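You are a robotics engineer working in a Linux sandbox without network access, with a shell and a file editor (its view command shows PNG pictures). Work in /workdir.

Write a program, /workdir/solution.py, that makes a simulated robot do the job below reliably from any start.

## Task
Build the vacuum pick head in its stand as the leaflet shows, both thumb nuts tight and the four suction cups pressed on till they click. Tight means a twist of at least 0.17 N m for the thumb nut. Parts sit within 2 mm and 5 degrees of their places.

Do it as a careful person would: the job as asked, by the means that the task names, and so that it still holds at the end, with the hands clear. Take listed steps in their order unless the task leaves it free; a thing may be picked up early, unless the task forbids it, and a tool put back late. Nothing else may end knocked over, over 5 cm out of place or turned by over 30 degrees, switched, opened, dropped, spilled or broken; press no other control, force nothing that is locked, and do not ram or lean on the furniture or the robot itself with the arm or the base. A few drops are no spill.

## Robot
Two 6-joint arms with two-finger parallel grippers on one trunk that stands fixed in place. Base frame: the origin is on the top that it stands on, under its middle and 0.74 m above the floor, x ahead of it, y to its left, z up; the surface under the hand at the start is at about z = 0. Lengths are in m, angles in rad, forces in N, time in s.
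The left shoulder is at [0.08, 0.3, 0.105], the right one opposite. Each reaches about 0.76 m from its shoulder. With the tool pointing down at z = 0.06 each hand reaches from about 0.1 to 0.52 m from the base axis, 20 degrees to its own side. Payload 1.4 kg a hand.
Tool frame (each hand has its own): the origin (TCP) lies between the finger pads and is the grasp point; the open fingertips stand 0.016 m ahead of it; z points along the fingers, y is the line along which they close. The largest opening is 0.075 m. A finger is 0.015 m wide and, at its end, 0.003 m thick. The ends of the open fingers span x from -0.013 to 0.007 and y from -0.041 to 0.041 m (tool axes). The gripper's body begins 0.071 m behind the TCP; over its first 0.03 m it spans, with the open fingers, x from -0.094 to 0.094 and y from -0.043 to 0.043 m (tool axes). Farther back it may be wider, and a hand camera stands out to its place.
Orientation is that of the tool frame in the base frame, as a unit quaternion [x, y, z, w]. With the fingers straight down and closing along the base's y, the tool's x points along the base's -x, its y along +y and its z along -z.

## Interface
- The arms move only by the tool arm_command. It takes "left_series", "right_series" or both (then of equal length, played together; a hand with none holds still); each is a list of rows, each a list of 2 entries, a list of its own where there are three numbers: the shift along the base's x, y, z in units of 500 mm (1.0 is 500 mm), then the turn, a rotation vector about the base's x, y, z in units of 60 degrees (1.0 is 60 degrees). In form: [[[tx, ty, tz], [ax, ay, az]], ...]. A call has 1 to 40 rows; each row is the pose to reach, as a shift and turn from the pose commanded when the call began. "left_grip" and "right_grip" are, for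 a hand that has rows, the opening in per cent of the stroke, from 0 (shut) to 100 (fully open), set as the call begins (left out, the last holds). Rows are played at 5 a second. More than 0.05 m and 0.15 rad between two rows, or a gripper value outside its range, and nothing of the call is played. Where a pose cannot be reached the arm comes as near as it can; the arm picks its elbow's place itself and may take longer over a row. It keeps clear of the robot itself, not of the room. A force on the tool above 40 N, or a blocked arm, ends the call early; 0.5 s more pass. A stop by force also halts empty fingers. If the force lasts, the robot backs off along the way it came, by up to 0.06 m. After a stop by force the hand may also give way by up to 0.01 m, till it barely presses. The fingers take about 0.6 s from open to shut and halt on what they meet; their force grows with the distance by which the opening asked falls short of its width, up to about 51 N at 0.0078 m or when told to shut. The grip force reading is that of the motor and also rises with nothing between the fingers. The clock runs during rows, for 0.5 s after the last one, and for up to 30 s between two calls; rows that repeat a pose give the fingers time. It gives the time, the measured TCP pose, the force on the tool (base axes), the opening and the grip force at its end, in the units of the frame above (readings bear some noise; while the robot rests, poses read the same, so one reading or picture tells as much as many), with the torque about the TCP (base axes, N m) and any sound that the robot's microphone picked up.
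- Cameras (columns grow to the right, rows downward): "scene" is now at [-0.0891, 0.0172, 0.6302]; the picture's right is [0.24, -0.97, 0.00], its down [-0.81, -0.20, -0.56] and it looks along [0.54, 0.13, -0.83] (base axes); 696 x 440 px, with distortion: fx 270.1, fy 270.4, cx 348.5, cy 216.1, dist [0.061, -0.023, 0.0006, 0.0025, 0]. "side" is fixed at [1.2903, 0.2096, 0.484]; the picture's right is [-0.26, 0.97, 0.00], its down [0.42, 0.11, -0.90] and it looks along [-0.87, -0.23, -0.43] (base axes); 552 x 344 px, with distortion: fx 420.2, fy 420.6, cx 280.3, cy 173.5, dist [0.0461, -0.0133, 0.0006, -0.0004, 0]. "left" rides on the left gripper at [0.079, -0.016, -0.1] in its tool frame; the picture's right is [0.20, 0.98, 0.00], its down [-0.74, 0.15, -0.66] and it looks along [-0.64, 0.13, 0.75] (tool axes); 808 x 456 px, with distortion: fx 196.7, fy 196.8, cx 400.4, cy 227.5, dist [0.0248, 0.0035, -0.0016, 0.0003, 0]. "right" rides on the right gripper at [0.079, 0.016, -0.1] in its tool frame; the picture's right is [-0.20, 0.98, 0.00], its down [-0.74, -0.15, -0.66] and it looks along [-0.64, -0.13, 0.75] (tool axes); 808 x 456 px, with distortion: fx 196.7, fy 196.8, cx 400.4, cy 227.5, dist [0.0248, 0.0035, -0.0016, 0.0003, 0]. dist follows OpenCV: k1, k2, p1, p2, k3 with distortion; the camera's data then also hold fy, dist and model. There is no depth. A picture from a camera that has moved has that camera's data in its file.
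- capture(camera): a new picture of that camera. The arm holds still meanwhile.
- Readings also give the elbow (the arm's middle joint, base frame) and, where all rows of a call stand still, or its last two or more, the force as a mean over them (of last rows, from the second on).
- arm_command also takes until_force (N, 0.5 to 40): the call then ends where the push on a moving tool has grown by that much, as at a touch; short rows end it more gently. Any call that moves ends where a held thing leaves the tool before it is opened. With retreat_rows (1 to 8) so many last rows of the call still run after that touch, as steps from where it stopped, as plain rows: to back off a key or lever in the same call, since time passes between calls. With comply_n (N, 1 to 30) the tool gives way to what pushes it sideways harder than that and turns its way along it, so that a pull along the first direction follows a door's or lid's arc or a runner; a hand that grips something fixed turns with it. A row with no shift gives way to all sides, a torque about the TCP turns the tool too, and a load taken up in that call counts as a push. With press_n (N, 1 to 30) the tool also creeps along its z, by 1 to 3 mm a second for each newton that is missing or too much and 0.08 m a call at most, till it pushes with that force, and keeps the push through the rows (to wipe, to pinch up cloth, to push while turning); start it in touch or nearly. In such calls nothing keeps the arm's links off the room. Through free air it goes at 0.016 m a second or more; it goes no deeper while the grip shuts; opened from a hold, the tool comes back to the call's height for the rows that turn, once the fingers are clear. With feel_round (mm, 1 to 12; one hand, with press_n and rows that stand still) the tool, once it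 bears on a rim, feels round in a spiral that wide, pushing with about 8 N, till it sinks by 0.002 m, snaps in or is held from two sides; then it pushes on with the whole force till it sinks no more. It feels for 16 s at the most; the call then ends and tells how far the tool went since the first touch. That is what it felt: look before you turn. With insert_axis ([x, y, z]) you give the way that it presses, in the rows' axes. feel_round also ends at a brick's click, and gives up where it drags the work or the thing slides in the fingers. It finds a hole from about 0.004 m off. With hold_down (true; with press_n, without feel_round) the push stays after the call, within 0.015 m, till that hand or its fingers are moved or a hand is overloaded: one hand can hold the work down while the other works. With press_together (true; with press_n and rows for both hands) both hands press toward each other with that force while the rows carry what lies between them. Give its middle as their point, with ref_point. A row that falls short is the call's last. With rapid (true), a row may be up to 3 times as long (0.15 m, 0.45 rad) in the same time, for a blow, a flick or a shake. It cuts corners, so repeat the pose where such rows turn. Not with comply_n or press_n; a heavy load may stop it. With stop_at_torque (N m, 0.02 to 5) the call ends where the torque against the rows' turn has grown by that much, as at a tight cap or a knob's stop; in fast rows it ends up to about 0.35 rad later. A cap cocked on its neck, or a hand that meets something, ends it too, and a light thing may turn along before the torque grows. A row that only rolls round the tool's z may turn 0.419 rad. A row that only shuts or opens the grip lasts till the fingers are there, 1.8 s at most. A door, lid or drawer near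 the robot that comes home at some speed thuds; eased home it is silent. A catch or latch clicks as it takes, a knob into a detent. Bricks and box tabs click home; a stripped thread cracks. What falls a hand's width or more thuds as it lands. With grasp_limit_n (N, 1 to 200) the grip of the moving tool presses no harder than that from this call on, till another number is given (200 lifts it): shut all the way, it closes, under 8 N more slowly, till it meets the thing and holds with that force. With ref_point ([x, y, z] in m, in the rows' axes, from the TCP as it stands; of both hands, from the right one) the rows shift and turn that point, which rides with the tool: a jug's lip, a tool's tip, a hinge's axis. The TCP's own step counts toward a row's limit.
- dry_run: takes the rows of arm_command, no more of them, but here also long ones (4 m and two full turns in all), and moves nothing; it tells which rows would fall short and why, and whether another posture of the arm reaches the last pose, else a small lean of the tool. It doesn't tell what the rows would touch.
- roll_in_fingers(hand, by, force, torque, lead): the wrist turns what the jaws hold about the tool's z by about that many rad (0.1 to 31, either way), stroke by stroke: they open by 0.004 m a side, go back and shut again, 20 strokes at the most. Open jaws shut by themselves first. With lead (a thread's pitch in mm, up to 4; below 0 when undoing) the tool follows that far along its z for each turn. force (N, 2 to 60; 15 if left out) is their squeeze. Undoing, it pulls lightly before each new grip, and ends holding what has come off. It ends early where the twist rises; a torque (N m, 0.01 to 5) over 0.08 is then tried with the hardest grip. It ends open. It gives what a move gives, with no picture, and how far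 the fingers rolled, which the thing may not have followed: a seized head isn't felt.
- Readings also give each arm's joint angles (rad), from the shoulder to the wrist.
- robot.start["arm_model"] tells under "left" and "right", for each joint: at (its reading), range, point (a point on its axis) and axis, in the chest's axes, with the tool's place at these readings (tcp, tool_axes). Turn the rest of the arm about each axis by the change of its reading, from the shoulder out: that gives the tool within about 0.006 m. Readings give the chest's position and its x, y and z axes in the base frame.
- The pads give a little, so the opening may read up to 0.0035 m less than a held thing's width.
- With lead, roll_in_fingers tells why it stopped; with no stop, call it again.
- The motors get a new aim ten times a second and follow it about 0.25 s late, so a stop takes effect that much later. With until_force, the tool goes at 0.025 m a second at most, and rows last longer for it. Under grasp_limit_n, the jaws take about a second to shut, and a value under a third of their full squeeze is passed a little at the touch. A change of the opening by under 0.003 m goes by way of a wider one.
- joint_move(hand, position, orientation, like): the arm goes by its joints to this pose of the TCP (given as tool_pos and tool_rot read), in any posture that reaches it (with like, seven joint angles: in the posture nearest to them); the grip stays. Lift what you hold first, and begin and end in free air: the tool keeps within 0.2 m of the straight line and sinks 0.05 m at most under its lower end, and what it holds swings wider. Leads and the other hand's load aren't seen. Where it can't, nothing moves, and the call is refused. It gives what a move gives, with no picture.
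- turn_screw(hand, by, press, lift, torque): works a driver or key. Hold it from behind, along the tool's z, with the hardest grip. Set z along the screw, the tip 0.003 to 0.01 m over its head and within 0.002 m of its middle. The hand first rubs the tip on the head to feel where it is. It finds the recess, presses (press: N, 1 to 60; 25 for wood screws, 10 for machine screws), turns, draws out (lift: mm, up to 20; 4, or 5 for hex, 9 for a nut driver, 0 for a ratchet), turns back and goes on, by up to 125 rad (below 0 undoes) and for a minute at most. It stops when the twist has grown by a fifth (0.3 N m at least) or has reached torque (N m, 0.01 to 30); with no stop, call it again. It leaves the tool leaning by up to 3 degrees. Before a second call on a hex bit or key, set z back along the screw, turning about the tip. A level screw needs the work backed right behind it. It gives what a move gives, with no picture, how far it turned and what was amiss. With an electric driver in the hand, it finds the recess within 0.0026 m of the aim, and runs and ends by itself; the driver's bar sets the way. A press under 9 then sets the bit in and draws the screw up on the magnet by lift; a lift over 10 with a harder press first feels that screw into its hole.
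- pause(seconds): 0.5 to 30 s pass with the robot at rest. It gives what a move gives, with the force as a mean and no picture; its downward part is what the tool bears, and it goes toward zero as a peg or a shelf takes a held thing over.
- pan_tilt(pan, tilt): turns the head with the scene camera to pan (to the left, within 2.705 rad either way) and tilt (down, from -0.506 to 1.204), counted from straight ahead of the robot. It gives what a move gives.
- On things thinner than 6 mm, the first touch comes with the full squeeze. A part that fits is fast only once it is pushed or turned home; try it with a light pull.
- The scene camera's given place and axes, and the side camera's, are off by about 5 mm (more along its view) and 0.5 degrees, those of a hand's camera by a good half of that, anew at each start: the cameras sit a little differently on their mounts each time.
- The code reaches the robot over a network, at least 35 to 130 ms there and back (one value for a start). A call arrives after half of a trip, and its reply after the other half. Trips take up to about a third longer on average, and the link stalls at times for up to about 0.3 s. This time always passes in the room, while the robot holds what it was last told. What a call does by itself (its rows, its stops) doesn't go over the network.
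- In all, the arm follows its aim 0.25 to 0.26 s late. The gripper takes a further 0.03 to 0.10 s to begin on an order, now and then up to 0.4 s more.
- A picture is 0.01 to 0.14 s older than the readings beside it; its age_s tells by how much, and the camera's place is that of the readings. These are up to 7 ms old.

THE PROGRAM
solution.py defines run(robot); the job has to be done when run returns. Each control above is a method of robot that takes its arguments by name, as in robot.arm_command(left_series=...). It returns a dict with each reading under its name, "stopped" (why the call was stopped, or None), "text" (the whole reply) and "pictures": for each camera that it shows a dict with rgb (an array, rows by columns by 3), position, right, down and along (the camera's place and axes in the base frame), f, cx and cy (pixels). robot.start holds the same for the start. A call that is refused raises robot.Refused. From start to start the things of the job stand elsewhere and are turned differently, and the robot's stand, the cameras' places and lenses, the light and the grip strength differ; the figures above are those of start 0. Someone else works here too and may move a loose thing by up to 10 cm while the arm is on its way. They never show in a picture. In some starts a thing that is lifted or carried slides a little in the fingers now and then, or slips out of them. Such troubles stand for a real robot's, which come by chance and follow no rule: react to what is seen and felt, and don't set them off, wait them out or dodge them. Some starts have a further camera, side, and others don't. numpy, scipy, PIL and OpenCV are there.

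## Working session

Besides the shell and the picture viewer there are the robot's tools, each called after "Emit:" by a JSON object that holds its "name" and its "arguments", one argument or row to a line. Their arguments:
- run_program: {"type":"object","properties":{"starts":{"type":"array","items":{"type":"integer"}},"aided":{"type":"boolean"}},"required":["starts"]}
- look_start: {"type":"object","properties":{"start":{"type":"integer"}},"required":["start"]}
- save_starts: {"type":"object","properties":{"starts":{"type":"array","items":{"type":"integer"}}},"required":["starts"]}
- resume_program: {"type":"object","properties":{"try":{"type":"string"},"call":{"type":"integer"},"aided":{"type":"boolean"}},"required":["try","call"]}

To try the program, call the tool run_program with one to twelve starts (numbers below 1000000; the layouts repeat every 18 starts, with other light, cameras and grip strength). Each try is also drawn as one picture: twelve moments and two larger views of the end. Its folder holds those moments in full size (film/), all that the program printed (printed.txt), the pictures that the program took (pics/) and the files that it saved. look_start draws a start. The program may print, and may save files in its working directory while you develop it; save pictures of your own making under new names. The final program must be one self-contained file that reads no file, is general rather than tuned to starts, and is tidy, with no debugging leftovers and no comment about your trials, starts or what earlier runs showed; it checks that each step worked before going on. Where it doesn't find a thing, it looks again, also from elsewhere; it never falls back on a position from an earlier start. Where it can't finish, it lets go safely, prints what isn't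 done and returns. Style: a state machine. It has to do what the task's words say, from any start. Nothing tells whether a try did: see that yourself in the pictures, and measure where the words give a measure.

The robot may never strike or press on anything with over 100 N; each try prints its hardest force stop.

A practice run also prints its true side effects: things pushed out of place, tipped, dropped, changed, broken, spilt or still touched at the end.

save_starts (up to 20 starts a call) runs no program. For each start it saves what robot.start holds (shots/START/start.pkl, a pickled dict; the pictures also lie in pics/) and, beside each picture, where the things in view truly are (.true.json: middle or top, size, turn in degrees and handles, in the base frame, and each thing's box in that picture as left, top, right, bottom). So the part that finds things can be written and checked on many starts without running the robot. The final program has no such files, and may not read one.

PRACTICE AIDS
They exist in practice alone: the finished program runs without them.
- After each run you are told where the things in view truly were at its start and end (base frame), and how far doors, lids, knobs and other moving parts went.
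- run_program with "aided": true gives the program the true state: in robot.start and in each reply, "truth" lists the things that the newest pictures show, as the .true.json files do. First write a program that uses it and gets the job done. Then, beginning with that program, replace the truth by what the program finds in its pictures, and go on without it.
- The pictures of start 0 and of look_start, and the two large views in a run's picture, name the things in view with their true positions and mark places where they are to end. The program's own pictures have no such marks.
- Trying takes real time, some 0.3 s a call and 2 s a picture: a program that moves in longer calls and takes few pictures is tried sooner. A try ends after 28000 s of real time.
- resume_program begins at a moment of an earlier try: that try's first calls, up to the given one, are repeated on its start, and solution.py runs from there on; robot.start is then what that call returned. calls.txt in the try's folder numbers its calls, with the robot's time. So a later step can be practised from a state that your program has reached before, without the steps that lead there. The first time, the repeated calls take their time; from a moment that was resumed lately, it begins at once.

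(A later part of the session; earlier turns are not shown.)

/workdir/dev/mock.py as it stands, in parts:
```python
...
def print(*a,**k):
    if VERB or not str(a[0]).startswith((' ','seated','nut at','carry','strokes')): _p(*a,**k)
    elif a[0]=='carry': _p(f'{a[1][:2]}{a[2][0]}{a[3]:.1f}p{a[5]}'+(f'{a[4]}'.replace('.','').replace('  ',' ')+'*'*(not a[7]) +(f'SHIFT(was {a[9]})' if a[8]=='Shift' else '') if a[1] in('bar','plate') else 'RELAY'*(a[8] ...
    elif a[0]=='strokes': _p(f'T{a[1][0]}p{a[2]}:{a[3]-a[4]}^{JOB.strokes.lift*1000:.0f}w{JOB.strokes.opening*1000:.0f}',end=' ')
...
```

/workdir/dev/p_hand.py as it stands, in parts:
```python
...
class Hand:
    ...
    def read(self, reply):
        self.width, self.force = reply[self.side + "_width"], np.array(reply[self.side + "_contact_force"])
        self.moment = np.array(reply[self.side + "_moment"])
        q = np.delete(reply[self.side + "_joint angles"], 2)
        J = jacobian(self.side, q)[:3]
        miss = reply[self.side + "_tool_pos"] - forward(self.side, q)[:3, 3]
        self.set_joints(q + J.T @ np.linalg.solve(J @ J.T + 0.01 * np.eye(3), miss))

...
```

```bash
cd /workdir/dev; for n in $(grep -n "^screw: the fingers" /workdir/runs/028_start227/trace.txt | cut -d: -f1); do sed -n "$((n-22)),$((n+1))p" /workdir/runs/028_start227/trace.txt | grep -v "miss\[" | cut -c1-170; echo; done; n=$(grep -n "^approach: no free" /workdir/runs/028_start218/trace.txt | sed -n 1p | cut -d: -f1); sed -n "$((n-8)),$((n+14))p" /workdir/runs/028_start218/trace.txt | cut -c1-170
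```

```text
  #381 t838 l n3 p[550.5 97.6 106.0] dq[0 -0 3 -2 -0 -3] lag[4 -9 2 12 10 -9] F[6 -3 2] w22.4 {'grasp_limit_n': 20}
  #382 t844 l n15 p[553.1 102.8 104.7] dq[-186 14 -19 12 -911 -1542] lag[-7 27 -20 19 -18 -18] F[-7 1 -0] w22.4 {'stop_at_torque': 0.13}
   stroke True 89 5.11 20
  #383 t848 l n18 p[552.5 96.1 113.6] dq[184 -15 -7 -2 906 1554] lag[5 -8 10 2 17 11] F[5 -3 2] w33.4 {'grasp_limit_n': 200}
  #384 t849 l n2 p[550.0 98.3 102.3] dq[1 18 7 9 7 1] lag[3 23 2 13 12 7] F[-2 1 0] w33.4
      nudge[1.2 -1.5 5.6] -> [-1.7 1.0 -5.8] [0.5 0.8 0.0]
  #385 t851 l n2 p[550.3 98.4 103.7] dq[0 -2 -1 -0 2 2] lag[3 -23 2 -10 9 10] F[1 0 -2] w33.4
      nudge[-1.7 1.0 -5.8] -> [-1.3 1.1 -4.3] [0.5 0.5 0.2]
  #386 t852 l n2 p[550.5 98.2 104.1] dq[0 -0 -1 -0 -2 2] lag[3 -26 3 -12 -14 6] F[0 0 -2] w33.4
      nudge[-1.3 1.1 -4.3] -> [-1.1 0.9 -3.9] [0.4 0.4 0.3]
  #387 t854 l n3 p[551.5 97.7 108.2] dq[-0 -2 -11 3 0 -0] lag[3 -24 14 -15 -14 6] F[11 -6 5] w22.8 {'grasp_limit_n': 20}
  #388 t860 l n15 p[553.4 101.8 106.4] dq[-185 -3 16 -15 -918 -1557] lag[-7 26 -21 21 -13 -20] F[-13 3 1] w22.8 {'stop_at_torque': 0.13}
   stroke True 90 4.8 20
  #389 t865 l n18 p[554.8 94.6 116.7] dq[185 -12 -16 -3 913 1557] lag[4 -11 20 3 16 6] F[5 -2 2] w33.5 {'grasp_limit_n': 200}
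  #390 t866 l n2 p[548.7 98.8 97.3] dq[0 34 0 31 6 -4] lag[3 9 12 1 14 -15] F[-12 7 -4] w33.5
      nudge[3.7 -3.0 9.1] -> [-3.1 1.7 -10.5] [0.9 1.7 0.2]
  #391 t866 l n2 p[548.5 98.6 98.2] dq[2 -2 1 -0 4 -0] lag[2 -36 11 -18 8 -12] F[2 -2 -1] w33.5
      nudge[-3.1 1.7 -10.5] -> [-3.3 1.5 -9.5] [1.0 1.5 0.2]
  #392 t868 l n2 p[549.6 98.1 100.7] dq[-0 -4 -0 -5 0 -1] lag[2 -36 11 -18 8 -16] F[8 -5 1] w33.5
      nudge[-3.3 1.5 -9.5] -> [-2.1 0.9 -7.0] [0.8 1.0 0.2]
  #393 t868 l n2 p[549.6 98.1 100.8] dq[0 -0 -0 -0 -0 0] lag[2 -39 11 -20 8 -18] F[-1 2 -3] w33.5
      nudge[-2.1 0.9 -7.0] -> [-2.1 0.9 -6.9] [0.8 1.0 0.2]
screw: the fingers don't come round the nut
=== recover #393 t868 real2003

   stroke True 90 2.17 20
  #440 LOOK l True sup0.73 z1.8 jump[0.6 -0.1 0.6][0.0 -0.1 -0.1] pl0.8 st0.7 st0.7 st0.7 ba0.8 nu0.9 cpu0.8
      sees nut s0.91 at[555.6 99.3 80.4] up[-0.0 0.2] yaw179.7 x[-0.3 0.1 0.2 1.0 0.5 0.0] true[558 105 89] yaw-21.0 tilt0 err[-2.4 -5.7 -0.6]
  #441 t1014 l n18 p[553.4 96.5 109.8] dq[187 -16 15 -17 918 1554] lag[5 -10 10 5 16 15] F[6 -3 3] w33.7 {'grasp_limit_n': 200}
  #442 t1015 l n2 p[548.9 98.6 101.0] dq[0 -0 28 0 -1 5] lag[4 -10 -4 4 13 12] F[4 -2 1] w33.7
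      nudge[2.2 -1.3 4.8] -> [-2.7 1.0 -4.1] [0.1 0.6 -0.0]
  #443 t1016 l n2 p[549.0 98.6 101.4] dq[-0 -0 -0 -0 0 -0] lag[4 -10 -27 5 17 11] F[-0 0 -2] w33.7
      nudge[-2.7 1.0 -4.1] -> [-2.6 0.9 -3.7] [0.1 0.5 -0.0]
  #444 t1017 l n2 p[549.8 99.2 102.2] dq[0 0 -2 0 8 7] lag[4 -10 -28 4 11 9] F[-2 2 -4] w33.7
      nudge[-2.6 0.9 -3.7] -> [-1.8 1.7 -2.9] [0.2 0.2 0.5]
  #445 t1019 l n3 p[551.6 97.9 105.2] dq[0 1 -10 -1 -0 4] lag[4 -10 -18 5 11 5] F[-3 2 -0] w23.0 {'grasp_limit_n': 20}
  #446 t1024 l n15 p[553.9 102.6 103.8] dq[-185 17 -24 13 -916 -1560] lag[-7 19 -7 8 -15 -23] F[-12 3 -0] w23.0 {'stop_at_torque': 0.13}
   stroke True 90 1.8 20
  #447 t1028 l n18 p[557.2 94.7 114.7] dq[184 -19 -1 -24 909 1548] lag[6 -9 20 14 16 12] F[3 -2 2] w33.8 {'grasp_limit_n': 200}
  #448 t1029 l n2 p[551.0 97.7 96.0] dq[2 32 1 30 5 5] lag[3 12 9 14 7 5] F[-2 2 0] w33.8
      nudge[6.2 -3.2 10.1] -> [-0.7 0.2 -8.8] [0.6 1.0 0.2]
  #449 t1030 l n2 p[551.1 97.7 97.3] dq[-1 -2 -1 0 0 -2] lag[4 -32 10 13 7 7] F[-0 2 -2] w33.8
      nudge[-0.7 0.2 -8.8] -> [-0.6 0.2 -7.5] [0.5 0.9 0.2]
  #450 t1031 l n2 p[550.7 97.9 98.1] dq[0 -2 1 1 -0 -0] lag[4 -34 9 12 7 7] F[9 -6 2] w34.0
      nudge[-0.6 0.2 -7.5] -> [-1.0 0.4 -6.7] [0.5 0.9 0.2]
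  #451 t1032 l n2 p[550.4 98.0 100.2] dq[0 -4 -1 2 -0 2] lag[3 -34 10 10 7 16] F[10 -6 2] w34.0
      nudge[-1.0 0.4 -6.7] -> [-1.2 0.4 -4.6] [0.4 0.7 0.2]
screw: the fingers don't come round the nut
=== recover #451 t1032 real2382

  #337 t698 l n5 p[330.1 201.8 123.4] dq[-5 -6 -81 90 10 -11] lag[-3 -11 -14 3 9 -11] F[1 -1 -3] w34.0
      miss[-1.4 0.9 0.4] [0.2 0.2 -0.0]
  #338 LOOK l True sup0.79 z3.0 jump[0.8 1.6 -0.1][0.3 -0.1 0.3] pl0.7 st0.7 st0.7 st0.7 ba0.9 nu0.9 cpu1.2
      sees nut s0.89 at[331.8 201.7 79.4] up[-0.1 -0.1] yaw45.4 x[-0.5 -0.5 -0.1 0.4 -1.1 -0.0] true[337 203 88] yaw-167.0 tilt0 err[-5.2 -1.3 -0.6]
nut at 0.69
=== choose #338 t698 real1546
carry nut left 4.45 [0. 0. 6.] -25 0.9 True Carry 4.5
=== approach #338 t698 real1576
approach: no free way
=== recover #338 t698 real1642
=== withdraw #338 t698 real1642
  #339 t729 l n1 p[331.9 203.1 126.3] dq[-1 -5 -6 1 -1 -1] lag[-3 -5 -5 1 8 -8] F[-0 0 -2] w34.0
  #340 t730 l n2 p[331.9 203.1 126.3] dq[0 0 0 0 0 0] lag[-3 -5 -5 1 8 -8] F[-0 0 -2] w34.0 {'grasp_limit_n': 200}
  #341 t732 l n8 p[331.7 202.8 166.5] dq[-3 9 -170 158 0 -5] lag[-3 21 -17 7 7 -7] F[-4 1 -3] w34.0
=== survey #341 t732 real1670
  #343 t744 l n37 p[5.7 590.4 202.4] dq[-2198 -62 -86 -161 83 1592] lag[-1 -13 -11 -13 7 17] F[0 2 -1] w34.0
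  board 1.72 [0.251 0.049] 43
  nut 1.56 [0.116 0.226] 0
=== choose #344 t744 real1689
carry nut left 8.17 [0. 0. 6.] -10 0.5 True Carry 8.2
=== approach #344 t744 real1834
  #345 t782 l n38 p[117.9 224.3 46.0] dq[2297 -383 996 -144 -89 461] lag[-5 -1 14 -15 -10 -2] F[3 0 2] w35.7
  #346 LOOK l True sup0.91 z2.7 jump[1.7 -0.6 0.2][-0.0 -0.3 0.2] nu0.8 cpu1.3
```

```bash
cd /workdir/dev; cat > t_over.py <<'EOF'
import re,sys,glob,numpy as np
rows=[]
for d in sorted(glob.glob('/workdir/runs/02[78]*')):
    try: L=open(d+'/trace.txt').read().split('\n')
    except: continue
    prev=None;state=''
    for i,l in enumerate(L):
        if l.startswith('=== '): state=l.split()[1]
        m=re.search(r' ([lr]) n(\d+) p\[([^\]]*)\] dq\[([^\]]*)\] lag\[([^\]]*)\]',l)
        if not m: continue
        p,dq,lag=(np.array(m.group(k).split(),float) for k in (3,4,5))
        nud=L[i+1].strip().startswith('nudge');push=L[i+2].startswith('   push') or L[i+1].startswith('   push')
        reach=np.hypot(p[0]-60,p[1]-(300 if m.group(1)=='l' else -300))
        if prev is not None and nud and not push: rows.append(np.r_[reach,dq,lag,prev])
        prev=lag
R=np.array(rows);print(len(R))
for lo,hi in((0,380),(380,480),(480,700)):
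  for j in (0,1,2,3,4):
    out=[]
    for sg in (1,-1):
      for rev in (0,1):
        s=(R[:,0]>=lo)&(R[:,0]<hi)&(R[:,1+j]*sg>2)&((R[:,13+j]*sg<0)==rev)
        dq,lag=R[s,1+j]*sg,R[s,7+j]*sg
        out.append(('+' if sg>0 else '-')+'sr'[rev]+' '+' '.join(f'{np.median(lag[(dq>=a)&(dq<b)]):3.0f}({((dq>=a)&(dq<b)).sum():3d})' if ((dq>=a)&(dq<b)).any() else '   .    ' for a,b in((2,7),(7,14),(14,24),(24,99))))
    print(lo,'j',j,' | '.join(out))
EOF
python3 t_over.py
```

```text
1553
0 j 0 +s   2( 23)   6(  9)    .        .     | +r  -6(  5)   5(  5)  10(  1)    .     | -s   1( 25)   7( 11)   3(  3)    .     | -r  -4( 28)   4(  9)    .        .    
0 j 1 +s  14( 43)  11( 39)   8( 12)   9(  4) | +r  16( 38)  11( 56)  11( 19)   7(  2) | -s  22( 17)  20( 21)  14(  7)    .     | -r  20( 24)  16( 14)   8(  4)    .    
0 j 2 +s   5(131)   3( 19)   9(  1)   9(  3) | +r -11( 15)  16(  1)    .        .     | -s  10(  2)    .        .        .     | -r -12(  5)    .        .        .    
0 j 3 +s   3(  5)   6(  3)    .        .     | +r  10( 15)   7( 10) -27(  2)    .     | -s   9(109)  11( 53)  13(  5)  14(  4) | -r  13(  3)  14(  9)    .        .    
0 j 4 +s  10( 34)  12( 19)  10(  2)  12(  1) | +r  14( 28)  12( 39)   9(  9)    .     | -s  11( 23)   9(  9)   8(  1)  15(  2) | -r  13( 18)  10( 42)   8( 22)    .    
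380 j 0 +s   2(  3)    .       5(  1)    .     | +r  -5(  1)    .       1(  1)    .     | -s  -1(  5)   9(  1)   3(  1)    .     | -r   7(  3)    .       7(  1)    .    
380 j 1 +s  18( 22)  14( 15)  14(  4)    .     | +r  20( 36)  19( 19)  14(  7)    .     | -s  20( 20)  21(  1)    .        .     | -r  26( 14)  21(  6)  18(  1)    .    
380 j 2 +s   5( 75)   2( 37)  -4(  6)   0(  1) | +r  -7(  6)   4(  1)    .        .     | -s   1(  9)  -2(  1)    .       3(  1) | -r -10(  5)   8(  1)    .        .    
380 j 3 +s  12( 13)  10( 19)   4(  2)    .     | +r  12( 11)   8( 25)   4(  4)    .     | -s  10( 54)  13( 36)  12(  3)    .     | -r  20(  7)  14(  8)  11(  6)    .    
380 j 4 +s  12( 13)   9(  9)   6(  2)    .     | +r  12( 11)  10( 37)  12( 11)    .     | -s   8( 14)  13(  9)   8(  1)    .     | -r  12( 13)  11( 40)  10( 17)  13(  1)
480 j 0 +s   3(  1)    .        .        .     | +r  -6(  2)    .        .        .     | -s  -0(  4)   5(  1)  12(  1)    .     | -r  -5(  3)   7(  5)    .        .    
480 j 1 +s  18( 42)  19( 31)  26(  3)    .     | +r  18( 38)  23( 26)  20( 17)  14(  7) | -s  32(115)  28( 62)  26(  7)    .     | -r  29( 78)  26( 26)  22( 10)    .    
480 j 2 +s   5(117)   2( 75)  -3( 33)  -2( 18) | +r  -7( 27) -11( 15) -20(  4)   8(  1) | -s  18( 39)   7( 12)  10(  8)   9(  5) | -r  -8( 20)  -8(  5)   7(  3)   6(  2)
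480 j 3 +s   7( 23)  12( 28)   8( 20)  11(  3) | +r  14( 22)  12( 28)   8( 11)   9(  2) | -s  16(155)  14(162)  10( 73)   7(  1) | -r  18( 21)  21( 20)  11(  7)  -7(  1)
480 j 4 +s  10( 87)  10( 75)   6( 11)  11(  1) | +r  13( 23)  12( 56)  11( 16)   3(  1) | -s  10( 27)  10( 18)  16(  2)    .     | -r  13( 44)  12( 91)  10( 28)  12(  8)
```

```bash
cd /workdir/dev; for r in 227 232 216 226; do echo $r; awk '/^strokes/{n++} n==2' /workdir/runs/028_start$r/trace.txt | grep -A2 "grasp_limit_n.: 200" | grep -v "^--" | awk '/grasp_limit_n.: 200/{printf "\n%s", $0} /nudge/{printf " %s", $0}' | sed 's/t[0-9]* l //; s/F\[.*200}//; s/p\[[^]]*\]//; s/  */ /g' | cut -c1-130 | sed -n 2,15p; done
```

```text
227
 #337 n11 dq[85 187 -378 349 410 703] lag[5 -10 6 7 14 6] nudge[2.8 -4.2 9.9] -> [-2.2 0.3 -1.3] [0.4 -0.2 0.1]
 #343 n18 dq[185 -13 5 -13 914 1546] lag[8 -8 4 11 20 16] nudge[2.7 -0.8 5.2] -> [-0.3 0.1 0.2] [-0.5 -0.2 0.2]
 #347 n18 dq[189 -10 0 -16 918 1555] lag[5 -14 20 4 12 9] nudge[3.4 -2.3 5.8] -> [-1.3 0.5 -2.7] [0.5 0.2 -0.2]
 #352 n18 dq[185 -17 9 -10 920 1559] lag[5 -9 13 4 14 10] nudge[1.9 -1.1 5.9] -> [-2.4 0.9 -4.0] [0.2 0.5 0.1]
 #360 n18 dq[185 -13 -0 -12 908 1559] lag[7 -8 5 10 17 15] nudge[2.2 -0.7 3.3] -> [0.1 -0.2 -0.4] [-0.3 -0.1 -0.1]
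 #364 n18 dq[186 -26 17 -25 912 1553] lag[6 -4 -0 17 15 15] nudge[2.7 -1.3 5.1] -> [-1.1 0.6 0.6] [-0.1 -0.1 0.0]
 #368 n18 dq[188 -14 -7 -17 906 1555] lag[6 -12 20 7 19 12] nudge[3.5 -3.0 6.0] -> [-4.4 3.1 -9.2] [1.0 1.2 -0.2]
 #374 n18 dq[185 -14 3 -11 920 1552] lag[7 -9 -4 16 16 13] nudge[2.9 -0.7 4.1] -> [0.9 -0.2 2.0] [-0.4 -0.5 -0.1]
 #379 n18 dq[188 -16 -1 -16 914 1559] lag[5 -9 9 11 12 9] nudge[3.7 -2.4 6.7] -> [-0.8 0.2 -1.6] [0.2 -0.0 -0.3]
 #383 n18 dq[184 -15 -7 -2 906 1554] lag[5 -8 10 2 17 11] nudge[1.2 -1.5 5.6] -> [-1.7 1.0 -5.8] [0.5 0.8 0.0]
 #389 n18 dq[185 -12 -16 -3 913 1557] lag[4 -11 20 3 16 6] nudge[3.7 -3.0 9.1] -> [-3.1 1.7 -10.5] [0.9 1.7 0.2]
 #395 n2 dq[0 0 0 0 -0 -0] lag[2 -25 6 -8 8 -12] 
232
 #316 n11 dq[84 186 -379 337 396 695] lag[5 -24 35 -6 14 13] nudge[5.3 -2.6 10.8] -> [-1.8 1.5 -4.3] [0.3 0.4 0.2]
 #321 n18 dq[188 1 -24 11 918 1557] lag[5 -20 19 -4 16 10] nudge[2.3 -1.5 5.3] -> [-0.9 0.5 -2.1] [-0.1 0.1 0.3]
 #325 n18 dq[185 -14 -12 -8 913 1552] lag[8 -14 22 2 15 14] nudge[4.3 -0.8 8.4] -> [1.0 -0.0 3.8] [-0.6 -0.6 0.3]
 #331 n18 dq[187 -3 -33 8 915 1557] lag[6 -22 37 -5 13 12] nudge[3.8 -1.8 7.1] -> [1.5 -0.9 2.7] [-0.2 -0.6 0.2]
 #338 n18 dq[185 0 -5 -4 915 1549] lag[6 -17 23 0 16 14] nudge[2.7 -1.8 4.9] -> [-3.1 1.9 -5.7] [0.5 0.9 -0.4]
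 #343 n18 dq[189 7 -23 19 921 1548] lag[4 -15 11 -2 12 14] nudge[0.3 -0.7 2.6] -> [-2.9 1.5 -4.9] [0.6 0.6 -0.1]
 #349 n18 dq[187 3 -15 10 922 1555] lag[5 -22 16 -3 15 13] 
 #352 n18 dq[187 -20 -5 -3 913 1558] lag[5 -13 19 -4 15 12] nudge[1.7 -0.9 7.0] -> [-2.3 0.8 -7.0] [0.5 1.1 0.1]
 #359 n18 dq[183 -24 7 -10 909 1548] lag[6 -5 5 4 14 12] nudge[1.7 -0.6 7.9] -> [-1.4 1.0 -5.8] [0.3 0.7 0.1]
 #365 n18 dq[188 -11 -29 3 913 1561] lag[6 -12 22 -0 14 11] nudge[4.1 -2.2 10.7] -> [-0.4 0.6 -5.4] [0.4 0.7 0.1]
 #372 n18 dq[186 -17 -3 -5 911 1557] lag[7 -4 5 6 14 13] nudge[1.2 0.1 7.2] -> [-1.8 1.3 -0.4] [-0.1 0.0 0.1]
 #376 n18 dq[189 -20 16 -29 917 1553] lag[6 -6 5 13 12 13] nudge[2.8 -1.0 5.5] -> [-1.1 -0.0 -1.4] [-0.3 -0.0 -0.0]
 #381 n18 dq[191 -0 4 -2 915 1559] lag[4 -22 5 -6 14 11] nudge[-1.9 -0.8 -4.2] -> [-0.4 0.1 -1.6] [0.3 -0.0 0.2]
 #385 n18 dq[188 -14 -7 -5 914 1565] lag[3 -15 14 -2 12 7] nudge[2.0 -1.5 6.2] -> [-1.9 0.2 -3.3] [0.5 0.6 -0.1]
216
 #1070 n6 dq[-4 -2 5 3 -10 -2] lag[-2 -33 8 -19 -9 -8] 
 #1073 n11 dq[122 -178 343 -298 552 627] lag[4 -32 3 -14 12 10] nudge[-0.8 0.3 -2.6] -> [0.3 0.1 -0.2] [-0.1 -0.2 0.1]
 #1077 n11 dq[124 -169 321 -278 559 620] lag[4 -38 19 -23 8 9] 
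 #1080 n11 dq[125 -162 300 -260 553 620] lag[2 -37 21 -27 10 9] 
 #1083 n11 dq[122 -171 328 -285 548 623] lag[3 -40 21 -27 12 11] nudge[-0.3 -0.0 -2.9] -> [0.6 -0.8 -0.5] [-0.1 0.0 -0.1]
 #1087 n11 dq[122 -173 329 -285 549 621] lag[5 -35 11 -20 13 10] nudge[-0.7 0.5 -2.4] -> [1.8 -0.8 1.6] [-0.5 -0.5 0.1]
 #1091 n11 dq[124 -177 339 -286 559 623] lag[2 -28 -2 -9 9 9] nudge[-1.6 0.1 -2.6] -> [-0.9 -0.2 -1.7] [0.1 -0.1 0.1]
 #1095 n11 dq[124 -180 344 -302 545 630] lag[3 -36 15 -19 16 9] nudge[-0.8 -1.0 -2.7] -> [0.0 -0.3 -0.9] [-0.0 0.0 0.0]
 #1100 n11 dq[122 -167 317 -282 555 626] lag[4 -35 13 -20 13 8] nudge[-0.4 1.2 -2.2] -> [0.7 -1.7 1.0] [-0.6 -0.1 -0.3]
 #1104 n11 dq[122 -167 322 -271 550 614] lag[4 -35 10 -20 17 10] nudge[-1.9 -0.1 -3.9] -> [-0.3 0.7 -1.0] [0.2 0.0 0.2]
 #1108 n11 dq[121 -168 317 -282 546 618] lag[4 -36 18 -20 14 13] 
 #1111 n11 dq[122 -175 331 -285 552 625] lag[3 -34 15 -20 12 9] 
 #1114 n11 dq[123 -161 297 -264 555 620] lag[3 -37 24 -25 7 8] 
 #1117 n11 dq[123 -169 323 -281 548 618] lag[2 -34 11 -19 8 10] nudge[-1.4 -0.2 -3.2] -> [0.3 -1.1 0.5] [-0.2 -0.6 -0.0]
226
 #335 n6 dq[-1 -1 -0 1 9 -0] lag[7 -31 28 -31 8 11] 
 #338 n11 dq[136 -179 355 -292 607 590] lag[4 -7 11 -21 14 8] nudge[-2.0 -0.8 -5.7] -> [-0.2 0.1 -4.0] [0.2 0.2 0.3]
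 #343 n11 dq[135 -183 330 -283 603 589] lag[3 -6 29 -32 12 8] 
 #346 n11 dq[133 -190 371 -311 605 590] lag[4 -3 9 -17 11 6] nudge[-0.6 0.6 -4.5] -> [0.8 0.2 -2.6] [-0.1 0.1 0.3]
 #352 n11 dq[132 -197 356 -308 599 584] lag[6 -1 27 -33 13 12] nudge[0.6 0.9 3.2] -> [0.9 -0.4 1.0] [-0.3 -0.1 -0.1]
 #356 n11 dq[135 -184 354 -299 618 587] lag[6 2 16 -23 10 10] 
 #359 n11 dq[137 -200 383 -319 617 590] lag[4 9 5 -16 11 10] 
 #362 n11 dq[137 -187 347 -293 623 588] lag[5 4 25 -29 7 9] 
 #366 n11 dq[137 -170 325 -284 615 595] lag[3 -3 36 -38 9 6] nudge[0.6 -1.8 -1.8] -> [-2.7 1.3 -6.4] [0.9 1.2 -0.0]
 #371 n11 dq[132 -187 359 -299 609 581] lag[6 7 21 -26 16 10] 
 #374 n11 dq[136 -186 333 -283 620 591] lag[4 7 30 -33 11 9] 
 #377 n11 dq[135 -185 361 -303 621 591] lag[4 9 19 -26 9 10] nudge[-0.5 0.6 -4.0] -> [0.0 0.1 -2.4] [-0.1 0.1 0.3]
 #381 n11 dq[134 -189 353 -301 609 586] lag[4 12 22 -27 10 10] 
 #384 n11 dq[137 -188 359 -303 625 589] lag[5 11 26 -27 11 11] 
```

```bash
cd /workdir/dev; ls; wc -l p_*.py; cat parts.txt; cat build.py
```

```text
D.json
__pycache__
armerr.py
ba.py
ba0.pkl
ba1.pkl
ba2.py
base0.py
base1.py
bound.pkl
build.py
ckpt.py
dev_tail.py
dims.py
ed.py
fake.py
fing.py
fing2.py
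h_cal.py
h_dry.py
h_dry2.py
h_grip.py
h_nut.py
h_press.py
h_prof.py
h_step.py
lib.py
mock.py
models.py
old
ortho.py
ov.py
p_arm.py
p_fit.py
p_geom.py
p_grasp.py
p_hand.py
p_head.py
p_job.py
p_plan.py
p_shape.py
p_survey.py
p_things.py
p_view.py
p_world.py
parts.txt
replay.py
sl.sh
st.sh
t_13.py
t_a.py
t_block.py
t_c.py
t_cal.py
t_cal2.py
t_dry.py
t_dry2.py
t_far.py
t_far2.py
t_far3.py
t_far4.py
t_far5.py
t_far6.py
t_far7.py
t_free.py
t_ins.py
t_nutcol.py
t_oring.py
t_over.py
t_plan.py
t_prof.py
t_push.py
t_reach.py
t_rel.py
t_self.py
t_self10.py
t_self2.py
t_self3.py
t_self4.py
t_self5.py
t_self6.py
t_self7.py
t_self8.py
t_self9.py
t_slide2.py
t_slide3.py
t_slides.py
t_step.py
t_step2.py
t_step3.py
t_stroke.py
t_survey.py
t_survey2.py
t_tight.py
t_tr.py
t_wall.py
t_way.py
tr.sh
util.py
   142 p_arm.py
   126 p_fit.py
    95 p_geom.py
   211 p_grasp.py
   261 p_hand.py
     6 p_head.py
   604 p_job.py
   115 p_plan.py
   115 p_shape.py
   133 p_survey.py
   122 p_things.py
    82 p_view.py
   224 p_world.py
  2236 total
p_geom
p_shape
p_view
p_fit
p_things
p_arm
p_survey
p_world
p_hand
p_plan
p_grasp
p_job
import sys,re,glob
a=dict(x.split('=') for x in sys.argv[1:] if '=' in x)
src=open('/workdir/dev/p_head.py').read() if glob.glob('/workdir/dev/p_head.py') else ''
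for p in open('/workdir/dev/parts.txt').read().split(): src+=open(f'/workdir/dev/{p}.py').read().strip('\n')+'\n\n\n'
src=src.rstrip('\n')+'\n'
if 'final' in sys.argv: src=''.join(l for l in src.splitlines(True) if not l.rstrip().endswith('# dev'))
if 'final' not in sys.argv:
    res=None
    if 'ck' in a:
        run,n=a['ck'].split(':');res=(glob.glob(f'/workdir/runs/{run}*/ck{int(n):04d}.pkl')[0],int(n));print(res)
    src+=f"\n_RESUME={res!r}\n_STOP={a.get('stop')!r}\n_OVERLAY={a.get('ov','1')=='1'}\n_HOOK=None\n"
    tail=open('/workdir/dev/dev_tail.py').read()
    if 'quiet' not in a or a['quiet']=='1':
        tail+='''
_out=open('trace.txt','w');_print=print
def print(*a,**k):
    _print(*a,file=_out,flush=True)
    if not str(a[0]).startswith(' ') and not str(a[0]).startswith(('=== ','carry','seated','strokes','nut at')) or str(a[0]).startswith('=== END'): _print(*a)
'''
    src+=tail
    if 'hook' in a: src+='\n'+open('/workdir/dev/'+a['hook']).read()+'\n_HOOK=hook\n'
open('/workdir/solution.py','w').write(src);compile(src,'solution.py','exec');print(len(src.split('\n')),'lines')
```

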